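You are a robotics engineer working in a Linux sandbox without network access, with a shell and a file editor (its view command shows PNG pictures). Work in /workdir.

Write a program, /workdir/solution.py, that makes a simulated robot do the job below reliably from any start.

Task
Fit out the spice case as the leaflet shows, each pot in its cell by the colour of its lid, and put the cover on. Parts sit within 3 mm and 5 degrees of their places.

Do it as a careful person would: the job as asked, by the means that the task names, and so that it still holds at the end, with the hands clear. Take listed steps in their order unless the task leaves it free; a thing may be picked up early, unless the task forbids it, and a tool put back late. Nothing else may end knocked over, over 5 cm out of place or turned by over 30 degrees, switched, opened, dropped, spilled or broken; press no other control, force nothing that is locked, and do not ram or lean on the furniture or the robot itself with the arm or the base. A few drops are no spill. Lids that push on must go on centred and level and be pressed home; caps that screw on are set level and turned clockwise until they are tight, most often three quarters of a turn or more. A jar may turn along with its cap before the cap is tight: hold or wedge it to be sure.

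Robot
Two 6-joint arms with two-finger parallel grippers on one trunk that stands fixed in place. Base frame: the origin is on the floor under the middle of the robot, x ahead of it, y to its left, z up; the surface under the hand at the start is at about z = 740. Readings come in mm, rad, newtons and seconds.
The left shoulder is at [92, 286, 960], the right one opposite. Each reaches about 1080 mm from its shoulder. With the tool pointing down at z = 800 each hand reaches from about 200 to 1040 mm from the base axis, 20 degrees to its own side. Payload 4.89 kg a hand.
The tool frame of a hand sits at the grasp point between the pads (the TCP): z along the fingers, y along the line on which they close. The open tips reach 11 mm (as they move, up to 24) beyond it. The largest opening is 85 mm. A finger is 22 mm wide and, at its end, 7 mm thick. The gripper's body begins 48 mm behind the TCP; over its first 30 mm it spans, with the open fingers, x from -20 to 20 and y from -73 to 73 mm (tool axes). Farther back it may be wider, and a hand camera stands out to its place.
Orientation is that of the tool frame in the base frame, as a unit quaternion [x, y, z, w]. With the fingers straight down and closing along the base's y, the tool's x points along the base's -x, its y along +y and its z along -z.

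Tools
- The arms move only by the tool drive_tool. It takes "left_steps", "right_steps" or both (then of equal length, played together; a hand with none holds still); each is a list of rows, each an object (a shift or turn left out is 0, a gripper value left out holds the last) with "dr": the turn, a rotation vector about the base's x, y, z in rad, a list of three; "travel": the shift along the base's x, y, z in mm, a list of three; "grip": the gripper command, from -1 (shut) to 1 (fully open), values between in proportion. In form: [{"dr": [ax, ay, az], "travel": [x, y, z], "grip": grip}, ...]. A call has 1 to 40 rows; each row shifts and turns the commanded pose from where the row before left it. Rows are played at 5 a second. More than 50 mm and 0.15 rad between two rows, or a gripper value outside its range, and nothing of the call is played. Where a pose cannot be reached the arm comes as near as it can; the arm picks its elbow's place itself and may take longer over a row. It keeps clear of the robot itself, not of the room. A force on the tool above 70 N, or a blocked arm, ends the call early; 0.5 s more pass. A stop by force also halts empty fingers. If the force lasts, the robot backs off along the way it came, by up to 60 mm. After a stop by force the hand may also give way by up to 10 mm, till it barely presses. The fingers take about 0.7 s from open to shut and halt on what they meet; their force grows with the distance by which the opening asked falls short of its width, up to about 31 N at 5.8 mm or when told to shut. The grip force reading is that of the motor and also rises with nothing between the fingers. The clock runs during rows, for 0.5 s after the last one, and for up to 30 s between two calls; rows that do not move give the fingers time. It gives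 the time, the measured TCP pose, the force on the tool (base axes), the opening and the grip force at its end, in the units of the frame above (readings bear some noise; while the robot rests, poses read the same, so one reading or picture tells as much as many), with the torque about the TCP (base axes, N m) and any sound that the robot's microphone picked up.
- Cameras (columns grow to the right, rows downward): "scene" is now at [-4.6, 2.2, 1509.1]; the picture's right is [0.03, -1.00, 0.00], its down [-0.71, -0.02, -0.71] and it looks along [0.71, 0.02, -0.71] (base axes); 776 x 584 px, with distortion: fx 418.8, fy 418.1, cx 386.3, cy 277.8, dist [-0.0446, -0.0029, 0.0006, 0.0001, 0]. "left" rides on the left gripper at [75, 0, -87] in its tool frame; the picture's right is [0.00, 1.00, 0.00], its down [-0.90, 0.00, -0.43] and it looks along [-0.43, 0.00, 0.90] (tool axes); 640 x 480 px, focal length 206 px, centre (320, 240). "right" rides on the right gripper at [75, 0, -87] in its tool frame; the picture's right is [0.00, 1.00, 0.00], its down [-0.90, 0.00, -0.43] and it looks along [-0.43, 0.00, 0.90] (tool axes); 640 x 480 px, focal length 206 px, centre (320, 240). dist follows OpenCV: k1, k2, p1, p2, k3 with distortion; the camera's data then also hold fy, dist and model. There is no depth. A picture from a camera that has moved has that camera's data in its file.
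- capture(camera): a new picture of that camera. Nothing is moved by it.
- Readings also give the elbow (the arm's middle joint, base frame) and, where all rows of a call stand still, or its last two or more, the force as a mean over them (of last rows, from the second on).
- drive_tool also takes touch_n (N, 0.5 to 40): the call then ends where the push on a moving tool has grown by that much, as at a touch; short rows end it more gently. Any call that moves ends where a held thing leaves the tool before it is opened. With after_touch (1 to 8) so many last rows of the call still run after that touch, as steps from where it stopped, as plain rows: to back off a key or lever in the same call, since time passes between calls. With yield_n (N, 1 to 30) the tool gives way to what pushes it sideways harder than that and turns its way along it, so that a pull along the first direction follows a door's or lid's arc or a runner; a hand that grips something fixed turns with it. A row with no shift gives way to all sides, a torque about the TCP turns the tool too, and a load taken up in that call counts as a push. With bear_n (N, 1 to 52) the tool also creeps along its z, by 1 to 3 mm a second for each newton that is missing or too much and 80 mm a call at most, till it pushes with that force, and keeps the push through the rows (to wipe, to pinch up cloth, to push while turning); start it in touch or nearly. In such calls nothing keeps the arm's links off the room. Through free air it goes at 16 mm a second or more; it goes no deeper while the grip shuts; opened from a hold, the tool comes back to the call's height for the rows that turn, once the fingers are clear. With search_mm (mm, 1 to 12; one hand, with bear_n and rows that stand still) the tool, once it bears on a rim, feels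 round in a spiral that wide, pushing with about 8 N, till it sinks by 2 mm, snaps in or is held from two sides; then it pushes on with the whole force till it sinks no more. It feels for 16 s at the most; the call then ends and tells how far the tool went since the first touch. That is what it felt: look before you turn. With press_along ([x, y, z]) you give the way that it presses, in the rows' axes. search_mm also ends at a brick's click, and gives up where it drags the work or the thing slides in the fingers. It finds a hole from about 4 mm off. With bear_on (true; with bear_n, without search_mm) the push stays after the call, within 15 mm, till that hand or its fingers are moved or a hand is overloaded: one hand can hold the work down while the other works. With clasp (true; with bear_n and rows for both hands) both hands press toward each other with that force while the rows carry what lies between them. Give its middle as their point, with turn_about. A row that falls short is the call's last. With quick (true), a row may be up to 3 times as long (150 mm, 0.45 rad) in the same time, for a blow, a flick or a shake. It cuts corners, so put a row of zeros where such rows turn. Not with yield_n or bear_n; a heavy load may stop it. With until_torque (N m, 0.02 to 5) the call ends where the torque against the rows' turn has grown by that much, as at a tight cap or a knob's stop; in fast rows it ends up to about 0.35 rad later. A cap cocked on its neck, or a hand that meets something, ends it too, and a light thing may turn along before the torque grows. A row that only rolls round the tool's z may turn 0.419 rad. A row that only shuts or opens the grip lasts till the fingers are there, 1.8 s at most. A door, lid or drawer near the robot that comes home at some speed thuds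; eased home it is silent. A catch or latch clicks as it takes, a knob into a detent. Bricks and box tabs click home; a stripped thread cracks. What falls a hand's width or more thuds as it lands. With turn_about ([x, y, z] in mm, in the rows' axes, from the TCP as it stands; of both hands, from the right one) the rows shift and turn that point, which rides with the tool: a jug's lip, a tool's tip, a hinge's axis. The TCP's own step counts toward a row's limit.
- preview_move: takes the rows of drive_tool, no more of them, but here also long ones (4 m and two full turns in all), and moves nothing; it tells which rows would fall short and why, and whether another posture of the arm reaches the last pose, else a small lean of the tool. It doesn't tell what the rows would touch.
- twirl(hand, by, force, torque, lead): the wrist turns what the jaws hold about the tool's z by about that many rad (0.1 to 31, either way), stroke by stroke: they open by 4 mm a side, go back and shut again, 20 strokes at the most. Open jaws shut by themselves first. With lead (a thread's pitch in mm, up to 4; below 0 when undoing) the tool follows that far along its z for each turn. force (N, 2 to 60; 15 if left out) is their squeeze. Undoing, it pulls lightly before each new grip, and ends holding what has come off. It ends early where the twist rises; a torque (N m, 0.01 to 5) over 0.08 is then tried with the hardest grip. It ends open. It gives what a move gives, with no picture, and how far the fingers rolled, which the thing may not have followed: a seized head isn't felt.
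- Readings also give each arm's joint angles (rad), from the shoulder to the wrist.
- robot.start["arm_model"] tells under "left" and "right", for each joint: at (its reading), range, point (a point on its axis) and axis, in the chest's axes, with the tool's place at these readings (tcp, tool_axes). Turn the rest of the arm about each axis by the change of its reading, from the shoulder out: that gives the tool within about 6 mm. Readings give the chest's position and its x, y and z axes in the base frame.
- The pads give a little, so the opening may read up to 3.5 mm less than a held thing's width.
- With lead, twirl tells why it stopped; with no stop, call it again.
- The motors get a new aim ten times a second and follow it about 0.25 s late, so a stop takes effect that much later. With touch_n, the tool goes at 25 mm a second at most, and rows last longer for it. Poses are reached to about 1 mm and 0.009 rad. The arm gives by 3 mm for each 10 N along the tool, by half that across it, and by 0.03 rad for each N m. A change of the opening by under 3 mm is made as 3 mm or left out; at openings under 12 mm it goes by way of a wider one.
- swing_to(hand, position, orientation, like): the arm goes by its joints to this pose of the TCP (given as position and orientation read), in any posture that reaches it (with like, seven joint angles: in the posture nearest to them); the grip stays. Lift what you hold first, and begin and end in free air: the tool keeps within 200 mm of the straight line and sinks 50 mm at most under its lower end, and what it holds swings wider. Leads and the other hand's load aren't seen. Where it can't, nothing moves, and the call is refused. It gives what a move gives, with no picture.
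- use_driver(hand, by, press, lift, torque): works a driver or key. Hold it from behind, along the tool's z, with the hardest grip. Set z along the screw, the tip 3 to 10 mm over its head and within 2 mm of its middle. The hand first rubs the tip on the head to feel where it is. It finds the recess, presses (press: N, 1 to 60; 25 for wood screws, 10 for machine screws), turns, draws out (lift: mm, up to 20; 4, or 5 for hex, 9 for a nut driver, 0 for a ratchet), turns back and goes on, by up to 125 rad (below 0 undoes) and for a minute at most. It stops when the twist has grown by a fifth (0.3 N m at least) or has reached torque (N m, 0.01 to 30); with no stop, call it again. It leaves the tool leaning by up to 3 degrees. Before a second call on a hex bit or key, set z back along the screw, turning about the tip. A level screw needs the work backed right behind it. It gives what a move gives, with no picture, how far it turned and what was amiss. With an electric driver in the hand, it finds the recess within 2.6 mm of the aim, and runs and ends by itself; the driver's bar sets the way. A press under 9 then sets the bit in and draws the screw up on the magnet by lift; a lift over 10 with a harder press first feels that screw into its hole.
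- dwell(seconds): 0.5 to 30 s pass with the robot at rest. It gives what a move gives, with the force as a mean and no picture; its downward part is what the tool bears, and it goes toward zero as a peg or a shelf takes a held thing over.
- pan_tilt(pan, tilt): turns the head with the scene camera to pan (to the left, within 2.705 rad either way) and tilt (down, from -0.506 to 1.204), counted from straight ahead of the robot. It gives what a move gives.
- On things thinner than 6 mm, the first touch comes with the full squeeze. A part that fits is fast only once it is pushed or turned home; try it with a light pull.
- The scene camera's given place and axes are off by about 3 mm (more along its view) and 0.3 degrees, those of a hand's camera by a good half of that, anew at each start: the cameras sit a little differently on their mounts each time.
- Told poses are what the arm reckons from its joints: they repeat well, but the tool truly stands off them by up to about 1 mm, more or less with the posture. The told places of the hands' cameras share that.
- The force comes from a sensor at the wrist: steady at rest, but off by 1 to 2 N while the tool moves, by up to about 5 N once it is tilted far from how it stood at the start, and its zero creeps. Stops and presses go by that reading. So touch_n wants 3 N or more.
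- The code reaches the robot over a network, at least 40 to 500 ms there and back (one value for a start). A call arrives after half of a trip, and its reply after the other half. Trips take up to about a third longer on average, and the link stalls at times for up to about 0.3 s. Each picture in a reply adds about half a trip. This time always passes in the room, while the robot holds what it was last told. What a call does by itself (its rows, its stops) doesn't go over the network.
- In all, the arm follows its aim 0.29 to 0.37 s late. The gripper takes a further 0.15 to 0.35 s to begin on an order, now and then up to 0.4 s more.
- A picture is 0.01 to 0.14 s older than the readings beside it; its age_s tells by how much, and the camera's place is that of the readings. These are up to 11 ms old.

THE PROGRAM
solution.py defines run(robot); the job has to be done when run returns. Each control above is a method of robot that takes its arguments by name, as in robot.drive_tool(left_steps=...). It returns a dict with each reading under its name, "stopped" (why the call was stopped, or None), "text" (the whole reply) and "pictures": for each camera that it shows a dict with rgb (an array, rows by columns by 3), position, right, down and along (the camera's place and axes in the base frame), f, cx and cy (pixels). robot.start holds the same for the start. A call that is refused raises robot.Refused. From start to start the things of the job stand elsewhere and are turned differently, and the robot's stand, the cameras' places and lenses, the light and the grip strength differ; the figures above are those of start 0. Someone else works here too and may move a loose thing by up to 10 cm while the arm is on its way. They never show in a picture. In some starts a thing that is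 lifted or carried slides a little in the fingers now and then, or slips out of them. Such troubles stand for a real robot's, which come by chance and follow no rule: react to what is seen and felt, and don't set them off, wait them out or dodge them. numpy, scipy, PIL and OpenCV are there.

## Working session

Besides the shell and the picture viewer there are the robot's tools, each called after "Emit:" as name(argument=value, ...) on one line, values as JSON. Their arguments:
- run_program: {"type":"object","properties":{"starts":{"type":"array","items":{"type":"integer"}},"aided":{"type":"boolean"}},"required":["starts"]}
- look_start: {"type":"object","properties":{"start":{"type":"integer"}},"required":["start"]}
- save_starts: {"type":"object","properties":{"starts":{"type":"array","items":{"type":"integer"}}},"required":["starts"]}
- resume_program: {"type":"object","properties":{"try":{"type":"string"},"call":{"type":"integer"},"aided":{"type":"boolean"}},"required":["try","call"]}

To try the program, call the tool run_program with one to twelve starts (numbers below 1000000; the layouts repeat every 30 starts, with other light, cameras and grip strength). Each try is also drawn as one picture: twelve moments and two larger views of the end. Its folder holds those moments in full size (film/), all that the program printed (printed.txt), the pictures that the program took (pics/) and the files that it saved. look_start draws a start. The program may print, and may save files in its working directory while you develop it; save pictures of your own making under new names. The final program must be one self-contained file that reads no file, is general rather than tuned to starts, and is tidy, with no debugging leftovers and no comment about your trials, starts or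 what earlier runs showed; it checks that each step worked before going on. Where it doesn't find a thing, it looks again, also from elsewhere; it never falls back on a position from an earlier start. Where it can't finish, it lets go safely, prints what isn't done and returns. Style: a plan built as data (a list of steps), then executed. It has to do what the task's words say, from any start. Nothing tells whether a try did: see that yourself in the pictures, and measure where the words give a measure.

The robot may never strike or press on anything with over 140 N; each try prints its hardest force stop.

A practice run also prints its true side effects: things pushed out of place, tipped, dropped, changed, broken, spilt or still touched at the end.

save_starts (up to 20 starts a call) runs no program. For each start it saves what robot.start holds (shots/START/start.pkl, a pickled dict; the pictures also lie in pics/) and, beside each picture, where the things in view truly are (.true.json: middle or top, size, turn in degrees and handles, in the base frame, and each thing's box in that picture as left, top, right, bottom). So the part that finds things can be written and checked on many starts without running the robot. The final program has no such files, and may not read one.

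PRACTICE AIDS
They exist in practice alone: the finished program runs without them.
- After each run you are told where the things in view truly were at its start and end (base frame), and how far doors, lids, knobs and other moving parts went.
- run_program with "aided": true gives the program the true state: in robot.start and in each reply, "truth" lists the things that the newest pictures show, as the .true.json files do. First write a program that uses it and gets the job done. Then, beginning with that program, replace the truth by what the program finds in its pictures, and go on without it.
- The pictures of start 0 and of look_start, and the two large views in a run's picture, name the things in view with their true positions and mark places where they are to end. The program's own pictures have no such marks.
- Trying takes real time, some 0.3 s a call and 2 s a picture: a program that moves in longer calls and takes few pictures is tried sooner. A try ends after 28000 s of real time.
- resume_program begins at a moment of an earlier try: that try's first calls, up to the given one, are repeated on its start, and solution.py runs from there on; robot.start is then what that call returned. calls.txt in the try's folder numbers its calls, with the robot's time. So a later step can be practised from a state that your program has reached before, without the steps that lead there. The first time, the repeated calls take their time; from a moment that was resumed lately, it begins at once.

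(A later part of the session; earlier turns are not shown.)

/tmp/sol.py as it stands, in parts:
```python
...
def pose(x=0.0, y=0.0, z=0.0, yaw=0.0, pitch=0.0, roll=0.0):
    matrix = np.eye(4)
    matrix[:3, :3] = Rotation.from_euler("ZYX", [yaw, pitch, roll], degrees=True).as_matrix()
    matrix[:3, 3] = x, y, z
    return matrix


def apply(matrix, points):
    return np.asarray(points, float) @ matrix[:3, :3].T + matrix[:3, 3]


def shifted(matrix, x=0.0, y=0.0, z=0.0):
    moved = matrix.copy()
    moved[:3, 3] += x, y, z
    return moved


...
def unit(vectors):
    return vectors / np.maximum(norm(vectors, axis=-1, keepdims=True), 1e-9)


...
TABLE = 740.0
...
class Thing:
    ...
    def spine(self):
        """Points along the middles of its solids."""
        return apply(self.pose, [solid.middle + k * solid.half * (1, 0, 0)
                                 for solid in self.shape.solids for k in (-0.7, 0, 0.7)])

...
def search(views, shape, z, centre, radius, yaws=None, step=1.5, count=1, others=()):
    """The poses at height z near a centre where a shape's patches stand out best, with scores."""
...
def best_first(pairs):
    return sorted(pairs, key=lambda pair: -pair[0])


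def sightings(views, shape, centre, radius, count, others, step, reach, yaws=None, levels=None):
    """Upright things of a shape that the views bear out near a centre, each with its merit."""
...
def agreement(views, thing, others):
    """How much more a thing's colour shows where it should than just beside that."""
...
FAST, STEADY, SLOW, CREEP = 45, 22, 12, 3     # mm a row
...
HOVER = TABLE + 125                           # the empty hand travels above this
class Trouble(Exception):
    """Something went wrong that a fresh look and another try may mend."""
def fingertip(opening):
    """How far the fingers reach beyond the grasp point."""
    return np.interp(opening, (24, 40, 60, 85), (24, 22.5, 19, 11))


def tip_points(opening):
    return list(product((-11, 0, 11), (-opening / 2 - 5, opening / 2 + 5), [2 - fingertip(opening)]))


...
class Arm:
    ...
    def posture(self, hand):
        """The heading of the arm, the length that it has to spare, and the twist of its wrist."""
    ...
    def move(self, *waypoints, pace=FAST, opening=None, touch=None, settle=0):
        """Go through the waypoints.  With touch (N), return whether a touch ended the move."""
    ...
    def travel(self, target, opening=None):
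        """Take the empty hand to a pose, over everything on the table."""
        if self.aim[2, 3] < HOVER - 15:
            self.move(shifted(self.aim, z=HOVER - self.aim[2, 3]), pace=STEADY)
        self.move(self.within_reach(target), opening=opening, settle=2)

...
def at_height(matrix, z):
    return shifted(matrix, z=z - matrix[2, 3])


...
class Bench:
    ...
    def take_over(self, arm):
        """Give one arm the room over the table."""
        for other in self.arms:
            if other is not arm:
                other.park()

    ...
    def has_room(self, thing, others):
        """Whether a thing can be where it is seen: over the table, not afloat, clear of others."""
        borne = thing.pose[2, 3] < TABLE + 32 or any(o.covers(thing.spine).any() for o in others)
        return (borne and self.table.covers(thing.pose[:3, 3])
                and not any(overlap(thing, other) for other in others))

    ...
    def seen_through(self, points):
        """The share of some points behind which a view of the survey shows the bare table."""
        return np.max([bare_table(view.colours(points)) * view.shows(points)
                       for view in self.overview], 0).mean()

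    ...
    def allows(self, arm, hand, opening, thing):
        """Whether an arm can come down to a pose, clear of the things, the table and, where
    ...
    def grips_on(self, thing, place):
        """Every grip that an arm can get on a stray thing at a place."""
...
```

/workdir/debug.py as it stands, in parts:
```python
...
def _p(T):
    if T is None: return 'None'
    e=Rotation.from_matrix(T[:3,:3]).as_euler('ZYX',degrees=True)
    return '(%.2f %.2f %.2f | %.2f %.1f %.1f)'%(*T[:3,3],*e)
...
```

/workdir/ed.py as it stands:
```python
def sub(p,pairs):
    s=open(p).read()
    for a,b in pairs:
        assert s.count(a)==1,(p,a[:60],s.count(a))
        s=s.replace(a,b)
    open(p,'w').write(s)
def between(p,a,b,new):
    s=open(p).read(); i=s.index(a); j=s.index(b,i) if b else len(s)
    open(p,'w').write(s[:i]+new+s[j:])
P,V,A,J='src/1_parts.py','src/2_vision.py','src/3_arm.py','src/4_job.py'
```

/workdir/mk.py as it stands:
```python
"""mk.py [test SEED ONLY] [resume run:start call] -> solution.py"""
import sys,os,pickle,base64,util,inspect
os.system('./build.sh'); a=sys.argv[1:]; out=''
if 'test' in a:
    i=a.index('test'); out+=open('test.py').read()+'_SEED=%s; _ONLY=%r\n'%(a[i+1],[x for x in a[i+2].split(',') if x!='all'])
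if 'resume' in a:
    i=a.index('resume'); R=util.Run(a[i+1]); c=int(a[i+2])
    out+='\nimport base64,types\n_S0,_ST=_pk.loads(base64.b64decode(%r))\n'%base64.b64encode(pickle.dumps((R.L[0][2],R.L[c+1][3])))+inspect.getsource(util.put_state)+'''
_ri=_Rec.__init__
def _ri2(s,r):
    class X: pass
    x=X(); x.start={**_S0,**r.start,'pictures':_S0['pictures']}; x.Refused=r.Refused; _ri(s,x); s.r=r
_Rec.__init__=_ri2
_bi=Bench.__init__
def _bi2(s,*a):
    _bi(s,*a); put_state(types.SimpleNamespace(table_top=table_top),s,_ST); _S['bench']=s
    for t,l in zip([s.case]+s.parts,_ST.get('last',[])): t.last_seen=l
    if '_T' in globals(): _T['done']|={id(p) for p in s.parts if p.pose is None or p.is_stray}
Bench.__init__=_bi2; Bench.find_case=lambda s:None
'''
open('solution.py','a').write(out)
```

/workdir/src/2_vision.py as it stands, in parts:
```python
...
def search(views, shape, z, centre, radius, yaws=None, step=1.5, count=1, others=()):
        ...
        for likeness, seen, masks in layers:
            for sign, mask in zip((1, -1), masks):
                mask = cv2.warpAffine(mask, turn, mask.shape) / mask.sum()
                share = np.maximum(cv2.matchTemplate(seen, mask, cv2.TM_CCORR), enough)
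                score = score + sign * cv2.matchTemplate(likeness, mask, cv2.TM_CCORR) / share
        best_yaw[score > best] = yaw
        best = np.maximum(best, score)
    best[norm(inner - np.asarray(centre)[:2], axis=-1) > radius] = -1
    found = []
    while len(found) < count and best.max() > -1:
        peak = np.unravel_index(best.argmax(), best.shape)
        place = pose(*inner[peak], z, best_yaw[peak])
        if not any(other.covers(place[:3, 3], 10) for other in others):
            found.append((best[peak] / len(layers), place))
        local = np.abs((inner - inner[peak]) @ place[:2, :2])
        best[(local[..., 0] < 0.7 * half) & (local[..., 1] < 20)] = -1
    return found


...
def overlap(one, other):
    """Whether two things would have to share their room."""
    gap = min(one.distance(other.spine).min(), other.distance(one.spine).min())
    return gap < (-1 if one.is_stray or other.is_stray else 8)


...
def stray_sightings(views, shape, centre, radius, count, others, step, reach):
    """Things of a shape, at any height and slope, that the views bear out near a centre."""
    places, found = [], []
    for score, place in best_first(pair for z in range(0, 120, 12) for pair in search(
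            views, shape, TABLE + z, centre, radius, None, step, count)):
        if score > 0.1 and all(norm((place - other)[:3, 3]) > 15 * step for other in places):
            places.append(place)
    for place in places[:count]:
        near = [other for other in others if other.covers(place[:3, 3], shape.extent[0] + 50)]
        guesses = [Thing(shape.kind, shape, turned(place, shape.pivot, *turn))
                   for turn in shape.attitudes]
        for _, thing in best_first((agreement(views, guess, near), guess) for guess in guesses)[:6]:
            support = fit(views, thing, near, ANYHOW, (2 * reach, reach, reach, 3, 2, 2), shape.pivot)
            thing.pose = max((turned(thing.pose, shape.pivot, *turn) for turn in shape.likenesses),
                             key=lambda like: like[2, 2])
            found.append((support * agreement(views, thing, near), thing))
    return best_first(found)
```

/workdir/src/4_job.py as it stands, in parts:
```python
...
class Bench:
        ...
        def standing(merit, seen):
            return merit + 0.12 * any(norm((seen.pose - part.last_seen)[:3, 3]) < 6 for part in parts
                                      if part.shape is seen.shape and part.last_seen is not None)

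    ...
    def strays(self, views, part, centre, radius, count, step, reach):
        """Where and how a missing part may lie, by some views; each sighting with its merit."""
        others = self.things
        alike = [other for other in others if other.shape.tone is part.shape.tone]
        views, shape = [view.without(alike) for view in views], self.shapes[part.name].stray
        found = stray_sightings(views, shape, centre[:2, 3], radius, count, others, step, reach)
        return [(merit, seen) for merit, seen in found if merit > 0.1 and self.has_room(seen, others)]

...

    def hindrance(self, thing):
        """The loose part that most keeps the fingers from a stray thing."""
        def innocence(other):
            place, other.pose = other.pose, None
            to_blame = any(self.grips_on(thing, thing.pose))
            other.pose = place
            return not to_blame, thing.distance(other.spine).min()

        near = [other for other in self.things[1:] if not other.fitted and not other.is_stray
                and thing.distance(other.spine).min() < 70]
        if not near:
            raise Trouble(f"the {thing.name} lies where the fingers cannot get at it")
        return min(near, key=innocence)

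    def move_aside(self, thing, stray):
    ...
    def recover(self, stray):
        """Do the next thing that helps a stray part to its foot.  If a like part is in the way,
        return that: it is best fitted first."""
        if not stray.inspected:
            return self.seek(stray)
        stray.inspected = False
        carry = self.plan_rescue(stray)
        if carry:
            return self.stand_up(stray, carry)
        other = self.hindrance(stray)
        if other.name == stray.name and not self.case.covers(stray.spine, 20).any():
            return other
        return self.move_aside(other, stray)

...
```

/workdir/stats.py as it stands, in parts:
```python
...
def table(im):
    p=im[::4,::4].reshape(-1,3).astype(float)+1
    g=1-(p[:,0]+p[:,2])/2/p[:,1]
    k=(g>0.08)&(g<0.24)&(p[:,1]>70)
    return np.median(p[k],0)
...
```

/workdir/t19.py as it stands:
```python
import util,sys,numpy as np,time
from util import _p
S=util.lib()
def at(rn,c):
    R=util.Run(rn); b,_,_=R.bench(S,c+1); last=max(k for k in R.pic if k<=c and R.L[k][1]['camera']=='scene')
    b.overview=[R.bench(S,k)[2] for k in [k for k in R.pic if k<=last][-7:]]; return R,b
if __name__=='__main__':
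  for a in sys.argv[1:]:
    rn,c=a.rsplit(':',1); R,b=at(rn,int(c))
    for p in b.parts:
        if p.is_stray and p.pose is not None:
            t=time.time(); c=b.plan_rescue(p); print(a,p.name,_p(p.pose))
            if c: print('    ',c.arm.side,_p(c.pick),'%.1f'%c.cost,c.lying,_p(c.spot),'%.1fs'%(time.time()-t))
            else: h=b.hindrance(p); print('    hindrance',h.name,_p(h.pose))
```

View /tmp/m.png

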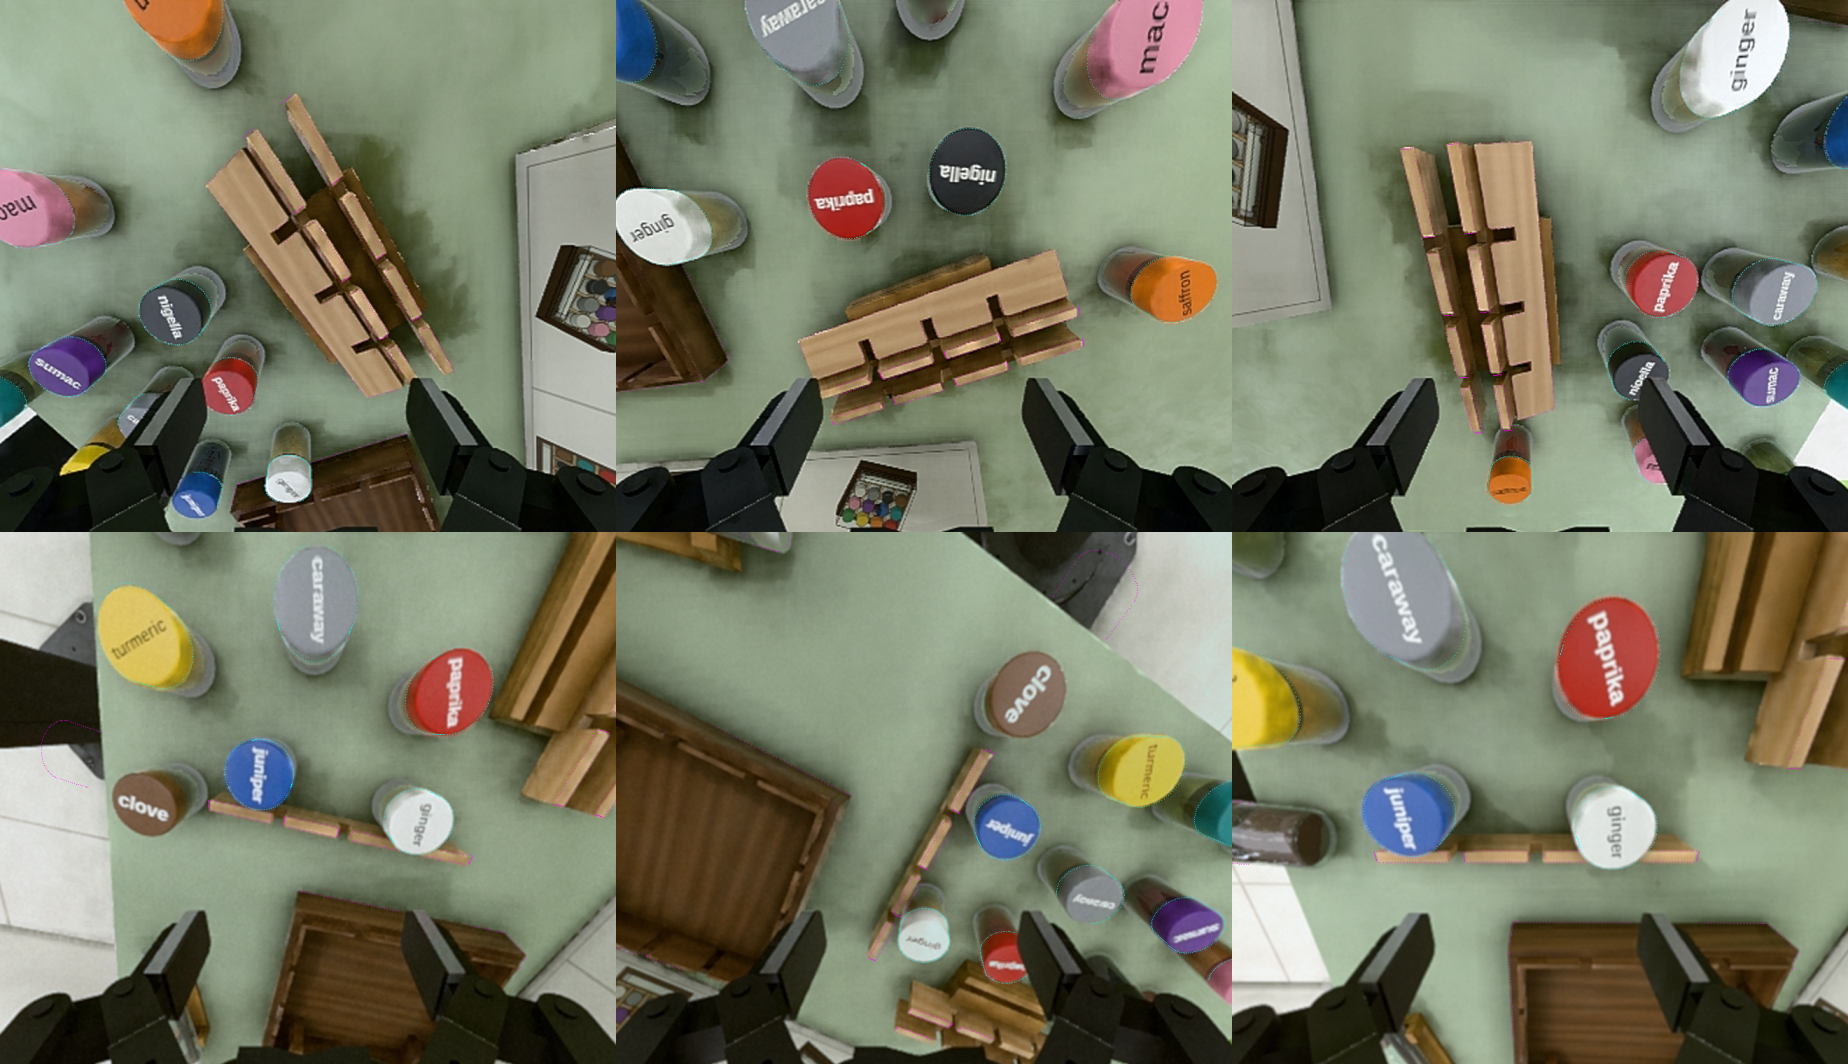

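```bash
cd /workdir && python3 - <<'E'
from ed import *
sub(V,[("""    return gap < (-1 if one.is_stray or other.is_stray else 8)
""","""    if one.is_stray or other.is_stray:
        return gap < -1
    return gap < (8 if one.shape.tone is other.shape.tone else 2.5)
"""),
("""    found = []
    for z in levels or [TABLE + level for level in shape.levels]:
        for score, place in search(views, shape, z, centre, radius, yaws, step, count, others):
""","""    found, shunned = [], others if radius > 50 else ()
    for z in levels or [TABLE + level for level in shape.levels]:
        for score, place in search(views, shape, z, centre, radius, yaws, step, count, shunned):
"""),
("""            found.append((support * agreement(views, thing, near), thing))
""","""            odds = 1 + 0.1 * min((thing.pose @ shape.standing)[2, 2], 0)     # seldom upside down
            found.append((odds * support * agreement(views, thing, near), thing))
""")])
sub(J,[("""    def hindrance(self, thing):
""","""    def shoves(self, thing):
        \"\"\"The pushes by shut fingers that there is room for, as arm, hand's pose and shift.\"\"\"
        middle, (half, _) = thing.spine.mean(0), thing.shape.extent
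        along = thing.pose[:3, 0]
        ends = along * half, np.cross(along, (0, 0, 21))
        for length, end, sign in product((35, 60, 110), ends, (1, -1)):
            way, (x, y, z) = sign * unit(end * (1, 1, 0)), middle - sign * end
            moved = Thing(thing.name, thing.shape, shifted(thing.pose, *length * way))
            track = middle + sign * end + np.arange(8, length + 8, 4)[:, None] * way
            others = [other for other in self.things if other is not thing]
            if self.seen_through(track) < 0.9 or not self.has_room(moved, others):
                continue
            for aside, arm, turn in product((0, -8, 8), self.arms, (90, -90, 0, 180)):
                behind = pose(x, y, max(z - 3, TABLE + 2), np.degrees(np.arctan2(way[1], way[0])))
                hand = behind @ pose(-17, aside, fingertip(0), turn)
                shift = way * (length + (10 if turn % 180 else 6))
                if (abs(arm.posture(hand)[2]) < 100 and self.seen_through(apply(hand, tip_points(0))) > 0.6
                        and all(self.allows(arm, shifted(hand, *shift * k / 4), 0, thing) for k in range(5))):
                    yield arm, hand, shift
                    break

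    def shove(self, arm, hand, shift):
        self.take_over(arm)
        arm.travel(at_height(hand, max(HOVER, hand[2, 3] + 60)), 0)
        arm.move(shifted(hand, z=40), pace=SLOW)
        if not arm.move(hand, pace=5, touch=5):
            arm.move(shifted(hand, *shift), pace=5, touch=5)
        arm.move(shifted(arm.aim, *-4 * unit(shift)), shifted(arm.aim, z=70), pace=SLOW)

    def hindrance(self, thing):
"""),
("""        if not near:
            raise Trouble(f"the {thing.name} lies where the fingers cannot get at it")
        return min(near, key=innocence)
""","""        return min(near, key=innocence, default=None)
"""),
("""        other = self.hindrance(stray)
        if other.name""","""        shoves = list(self.shoves(stray))
        for arm, hand, shift in shoves:
            if any(self.grips_on(stray, shifted(stray.pose, *0.7 * shift))):
                return self.shove(arm, hand, shift)
        other = self.hindrance(stray)
        if not other and shoves:
            return self.shove(*shoves[len(stray.misses) % len(shoves)])
        if not other:
            raise Trouble(f"the {stray.name} lies where the fingers cannot get at it")
        if other.name""")])
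E
cat >> t19.py <<'E'
            for arm,hand,shift in b.shoves(p): print('    shove',arm.side,_p(hand),shift,any(b.grips_on(p,S.shifted(p.pose,*0.7*shift))))
            print('    %.1fs'%(time.time()-t))
E
sed -i "s/print('    hindrance',h.name,_p(h.pose))/print('    hindrance',h and (h.name,_p(h.pose)))/" t19.py
python3 t19.py 19:13:67 19:12:112 19:12:152; grep -h 'FALLEN' runs/017*/printed.txt | cut -c1-100
```

```text
19:13:67 long divider (753.61 144.24 770.82 | -81.71 0.2 19.8)
    hindrance ('long divider', '(776.69 148.40 759.41 | 98.67 0.0 0.0)')
    shove left (739.65 265.88 797.74 | 8.29 0.0 0.0) [  6.49 -44.53  -0.  ] True
    shove left (774.95 23.64 797.09 | 8.29 0.0 0.0) [-6.49 44.53  0.  ] True
    shove left (739.65 265.88 797.74 | 8.29 0.0 0.0) [ 10.09 -69.27  -0.  ] True
    shove left (739.65 265.88 797.74 | 8.29 0.0 0.0) [  17.3  -118.75   -0.  ] True
    shove left (774.95 23.64 797.09 | 8.29 0.0 0.0) [-17.3  118.75   0.  ] True
    1.0s
19:12:112 long divider (576.85 1.21 754.73 | 0.62 -0.0 -87.1)
    hindrance ('brown pot', '(437.93 1.79 738.20 | 30.00 0.0 -0.0)')
    shove left (576.40 43.48 770.54 | 0.62 0.0 0.0) [  0.48 -45.     0.  ] False
    shove left (577.22 -32.52 770.54 | 0.62 0.0 0.0) [-0.75 70.   -0.  ] False
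    0.4s
19:12:152 brown pot (392.94 12.50 740.00 | 174.92 0.0 0.0)
     left (31.08 0.00 33.25 | 180.00 -30.0 0.0) -6.4 False None 0.4s
    shove left (343.13 16.93 782.00 | -95.08 0.0 0.0) [44.82 -3.98 -0.  ] True
    shove left (389.58 -25.35 782.00 | -5.08 0.0 0.0) [ 3.98 44.82 -0.  ] True
    shove left (396.30 50.35 782.00 | -5.08 0.0 0.0) [ -3.98 -44.82   0.  ] True
    shove left (389.58 -25.35 782.00 | -5.08 0.0 0.0) [ 6.19 69.73 -0.  ] True
    shove left (396.30 50.35 782.00 | -5.08 0.0 0.0) [ -6.19 -69.73   0.  ] True
    shove left (389.58 -25.35 782.00 | -5.08 0.0 0.0) [ 10.62 119.53  -0.  ] True
    shove left (396.30 50.35 782.00 | -5.08 0.0 0.0) [ -10.62 -119.53    0.  ] True
    0.4s
[c75 p32 t215]     FALLEN long divider (734.10 266.69 740.00 | -83.98 0.0 0.0) None
[c97 p42 t287]     FALLEN long divider (734.05 266.92 740.00 | -84.03 0.0 0.0) None
[c119 p52 t355]     FALLEN long divider (734.00 266.74 740.00 | -83.99 0.0 0.0) None
[c141 p62 t433]     FALLEN long divider (734.06 266.62 740.00 | -84.04 0.0 0.0) None
[c163 p72 t501]     FALLEN long divider (734.00 266.58 740.00 | -84.02 0.0 0.0) None
[c185 p82 t580]     FALLEN long divider (734.04 266.78 740.00 | -84.00 0.0 0.0) None
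[c207 p92 t650]     FALLEN long divider (733.94 266.70 740.00 | -84.03 0.0 0.0) None
[c229 p102 t718]     FALLEN long divider (734.07 266.74 740.00 | -84.03 0.0 0.0) None
[c251 p112 t792]     FALLEN long divider (733.72 266.73 740.00 | -84.00 0.0 0.0) None
[c285 p128 t913]     FALLEN long divider (733.96 266.63 740.00 | -84.00 0.0 0.0) None
[c307 p138 t1006]     FALLEN long divider (734.15 266.84 740.00 | -84.02 0.0 0.0) None
[c341 p154 t1129]     FALLEN long divider (734.07 266.68 740.00 | -84.00 0.0 0.0) None
[c382 p170 t1271]     FALLEN long divider (734.01 266.85 740.00 | -84.03 0.0 0.0) None
[c382 p170 t1271]     FALLEN short divider (515.19 -116.45 747.62 | 10.02 -11.6 -2.2) None
[c418 p184 t1387]     FALLEN long divider (733.93 266.72 740.00 | -84.02 0.0 0.0) None
[c418 p184 t1387]     FALLEN short divider (515.61 -116.11 747.65 | 10.06 -11.7 -2.3) None
[c453 p198 t1496]     FALLEN long divider (734.01 266.77 740.00 | -83.99 0.0 0.0) None
[c453 p198 t1496]     FALLEN short divider (515.54 -116.00 747.53 | 10.08 -11.8 -1.3) None
[c488 p212 t1599]     FALLEN long divider (734.13 266.74 740.00 | -84.02 0.0 0.0) None
[c488 p212 t1599]     FALLEN short divider (515.49 -116.27 747.68 | 10.11 -11.8 -2.6) None
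[c555 p233 t1780]     FALLEN long divider (734.04 266.85 740.00 | -84.03 0.0 0.0) None
[c555 p233 t1780]     FALLEN short divider (742.42 -24.36 768.03 | -170.98 -14.8 -2.0) None
[c590 p247 t1884]     FALLEN long divider (733.96 266.63 740.00 | -84.03 0.0 0.0) None
[c590 p247 t1884]     FALLEN short divider (746.42 -23.43 767.36 | -169.24 -14.4 -2.9) None
[c659 p268 t2074]     FALLEN long divider (734.07 266.66 740.00 | -84.02 0.0 0.0) None
[c659 p268 t2074]     FALLEN short divider (609.28 -19.74 740.00 | 108.73 0.0 0.0) None
[c724 p285 t2251]     FALLEN long divider (734.07 266.69 740.00 | -84.00 0.0 0.0) None
[c768 p300 t2365]     FALLEN long divider (733.91 266.64 740.00 | -84.02 0.0 0.0) None
[c812 p315 t2480]     FALLEN long divider (734.03 266.55 740.00 | -83.99 0.0 0.0) None
[c862 p331 t2610]     FALLEN long divider (733.97 266.68 740.00 | -84.04 0.0 0.0) None
[c908 p346 t2740]     FALLEN long divider (734.10 266.77 740.00 | -84.03 0.0 0.0) None
[c74 p32 t192]     FALLEN long divider (878.65 256.89 770.30 | 88.60 0.1 -19.3) None
[c96 p42 t256]     FALLEN long divider (878.98 257.25 770.51 | 88.67 0.3 -19.0) None
[c118 p52 t321]     FALLEN long divider (878.84 257.07 770.37 | 88.66 0.3 -19.8) None
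[c140 p62 t388]     FALLEN long divider (877.72 257.26 770.43 | 88.70 0.4 -19.1) None
[c162 p72 t452]     FALLEN long divider (877.39 257.13 769.86 | 88.67 0.2 -20.5) None
[c184 p82 t516]     FALLEN long divider (877.62 257.24 769.85 | 88.71 0.3 -20.3) None
[c206 p92 t582]     FALLEN long divider (877.87 257.23 770.01 | 88.66 0.4 -19.0) None
[c228 p102 t648]     FALLEN long divider (877.53 256.95 769.74 | 88.61 0.1 -19.6) None
[c250 p112 t717]     FALLEN long divider (877.78 257.48 770.28 | 88.70 0.6 -20.0) None
[c272 p122 t783]     FALLEN long divider (877.75 257.17 770.29 | 88.64 0.2 -21.7) None
[c294 p132 t848]     FALLEN long divider (877.50 257.05 769.59 | 88.68 0.1 -19.7) None
[c316 p142 t916]     FALLEN long divider (877.91 257.08 770.13 | 88.57 -0.0 -19.4) None
[c349 p155 t1001]     FALLEN long divider (877.86 257.13 770.17 | 88.64 0.2 -19.8) None
[c396 p174 t1131]     FALLEN long divider (877.54 257.12 770.24 | 88.71 0.3 -20.3) None
[c396 p174 t1131]     FALLEN short divider (662.44 -230.66 755.37 | 101.42 11.7 2.4) None
[c462 p191 t1306]     FALLEN long divider (877.24 257.18 770.27 | 88.59 0.2 -21.6) None
[c508 p206 t1428]     FALLEN long divider (877.37 257.26 769.79 | 88.63 0.2 -21.2) None
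[c542 p219 t1518]     FALLEN long divider (877.78 257.02 769.99 | 88.62 0.1 -19.9) None
[c588 p234 t1634]     FALLEN long divider (877.81 257.02 769.81 | 88.66 0.0 -19.1) None
[c634 p249 t1752]     FALLEN long divider (877.16 257.08 769.77 | 88.66 0.1 -19.5) None
[c680 p264 t1870]     FALLEN long divider (878.03 257.54 770.26 | 88.69 0.5 -19.1) None
[c725 p279 t1982]     FALLEN long divider (877.80 257.22 769.84 | 88.64 0.1 -19.5) None
[c770 p294 t2097]     FALLEN long divider (877.81 257.31 770.15 | 88.75 0.4 -19.0) None
[c815 p309 t2208]     FALLEN long divider (877.81 257.24 770.01 | 88.68 0.4 -19.3) None
[c860 p324 t2320]     FALLEN long divider (877.77 257.21 770.09 | 88.69 0.4 -18.9) None
```

```bash
cd /workdir && python3 - <<'E'
from ed import *
between(J,"        def standing(merit, seen):","    def strays(self","""        def way_gone(part, seen):
            return np.inf if part.last_seen is None else norm((seen.pose - part.last_seen)[:3, 3])

        def claimant(seen):
            alike = [part for part in parts if part.pose is None and part.shape is seen.shape]
            return min(alike, key=lambda part: way_gone(part, seen), default=None)

        missing, found = [part.shape for part in parts if part.pose is None], []
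        for shape in dict.fromkeys(missing):
            for merit, seen in sightings(self.overview, shape, self.table.pose[:2, 3], 680,
                                         2 * missing.count(shape) + 1, self.things, step=3, reach=3):
                found.append((merit + 0.12 * (way_gone(claimant(seen), seen) < 6), seen))
        for merit, seen in best_first(found):
            if claimant(seen) and merit > least and self.has_room(seen, self.things):
                claimant(seen).pose = seen.pose

""")
E
grep -n -A22 'def pick_out' src/4_job.py | tail -8; python3 t19.py 17:6:75 17:11:74 17:6:382 | cut -c1-120; python3 mk.py test 1 all
```

```text
268-            if claimant(seen) and merit > least and self.has_room(seen, self.things):
269-                claimant(seen).pose = seen.pose
270-
271-    def strays(self, views, part, centre, radius, count, step, reach):
272-        """Where and how a missing part may lie, by some views; each sighting with its merit."""
273-        others = self.things
274-        alike = [other for other in others if other.shape.tone is part.shape.tone]
275-        views, shape = [view.without(alike) for view in views], self.shapes[part.name].stray
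17:6:75 long divider (878.65 256.89 770.30 | 88.60 0.1 -19.3)
    hindrance ('long divider', '(903.45 255.84 757.02 | 88.70 -0.0 0.0)')
    shove left (869.24 134.69 793.52 | -1.40 0.0 0.0) [ 1.1  44.99 -0.  ] True
    shove left (869.24 134.69 793.52 | -1.40 0.0 0.0) [ 1.71 69.98 -0.  ] True
    shove left (869.24 134.69 793.52 | -1.40 0.0 0.0) [  2.94 119.96  -0.  ] True
    0.7s
```

Emit:
run_program(starts=[12,13], aided=true)

```text
start 12: the program ran to its end; ended at 1073 s after 408 calls; force stops 0; side effects: none; picture: runs/020_start12/film.png
truly, at the start (base frame, mm): spice case middle [669.0, -181.0, 766.0], turned 0.0 degrees; long divider middle [679.0, 170.0, 776.0], turned -91.0 degrees; long divider middle [711.0, 170.0, 776.0], turned -91.0 degrees; long divider middle [743.0, 170.0, 776.0], turned -91.0 degrees; short divider middle [414.0, -484.0, 776.0], turned -89.0 degrees; short divider middle [446.0, -483.0, 776.0], turned -89.0 degrees; short divider middle [478.0, -483.0, 776.0], turned -89.0 degrees; paprika pot middle [605.0, 107.0, 773.0], turned -69.0 degrees; saffron pot middle [616.0, 335.0, 773.0], turned -73.0 degrees; turmeric pot middle [435.0, 92.0, 773.0], turned 37.0 degrees; cardamom pot middle [416.0, 252.0, 773.0], turned -48.0 degrees; fennel pot middle [423.0, 174.0, 773.0], turned -105.0 degrees; juniper pot middle [507.0, 38.0, 773.0], turned -85.0 degrees; sumac pot middle [506.0, 219.0, 773.0], turned -37.0 degrees; mace pot middle [527.0, 316.0, 773.0], turned -167.0 degrees; clove pot middle [437.0, 2.0, 773.0], turned -8.0 degrees
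truly, at the end (base frame, mm): spice case middle [669.0, -181.0, 766.0], turned 0.0 degrees; long divider middle [669.0, -133.0, 766.0], turned -180.0 degrees; long divider middle [669.0, -186.0, 766.0], turned -180.0 degrees; long divider middle [669.0, -240.0, 766.0], turned 0.0 degrees; short divider middle [560.0, -443.0, 744.0], turned -119.0 degrees; short divider middle [445.0, -484.0, 776.0], turned -89.0 degrees; short divider middle [477.0, -483.0, 776.0], turned -89.0 degrees; paprika pot middle [605.0, 107.0, 773.0], turned -69.0 degrees; saffron pot middle [616.0, 335.0, 773.0], turned -73.0 degrees; turmeric pot middle [435.0, 92.0, 773.0], turned 37.0 degrees; cardamom pot middle [416.0, 252.0, 773.0], turned -48.0 degrees; fennel pot middle [423.0, 174.0, 773.0], turned -105.0 degrees; juniper pot middle [507.0, 38.0, 773.0], turned -85.0 degrees; sumac pot middle [506.0, 219.0, 773.0], turned -37.0 degrees; mace pot middle [527.0, 316.0, 773.0], turned -167.0 degrees; clove pot middle [437.0, 2.0, 773.0], turned -8.0 degrees

start 13: the program ran to its end; ended at 1231 s after 389 calls; force stops 0; side effects: none; picture: runs/020_start13/film.png
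truly, at the start (base frame, mm): spice case middle [651.0, -161.0, 766.0], turned -94.0 degrees; long divider middle [741.0, 142.0, 776.0], turned -82.0 degrees; long divider middle [773.0, 147.0, 776.0], turned -82.0 degrees; long divider middle [805.0, 151.0, 776.0], turned -82.0 degrees; short divider middle [472.0, -492.0, 776.0], turned -86.0 degrees; short divider middle [504.0, -489.0, 776.0], turned -86.0 degrees; short divider middle [536.0, -487.0, 776.0], turned -86.0 degrees; paprika pot middle [660.0, 116.0, 773.0], turned -96.0 degrees; saffron pot middle [758.0, 315.0, 773.0], turned -168.0 degrees; turmeric pot middle [494.0, 95.0, 773.0], turned -73.0 degrees; cardamom pot middle [472.0, 322.0, 773.0], turned -130.0 degrees; fennel pot middle [474.0, 191.0, 773.0], turned -95.0 degrees; juniper pot middle [559.0, 21.0, 773.0], turned -96.0 degrees; sumac pot middle [560.0, 187.0, 773.0], turned -73.0 degrees; mace pot middle [621.0, 279.0, 773.0], turned 170.0 degrees; clove pot middle [485.0, 17.0, 773.0], turned 106.0 degrees
truly, at the end (base frame, mm):
```

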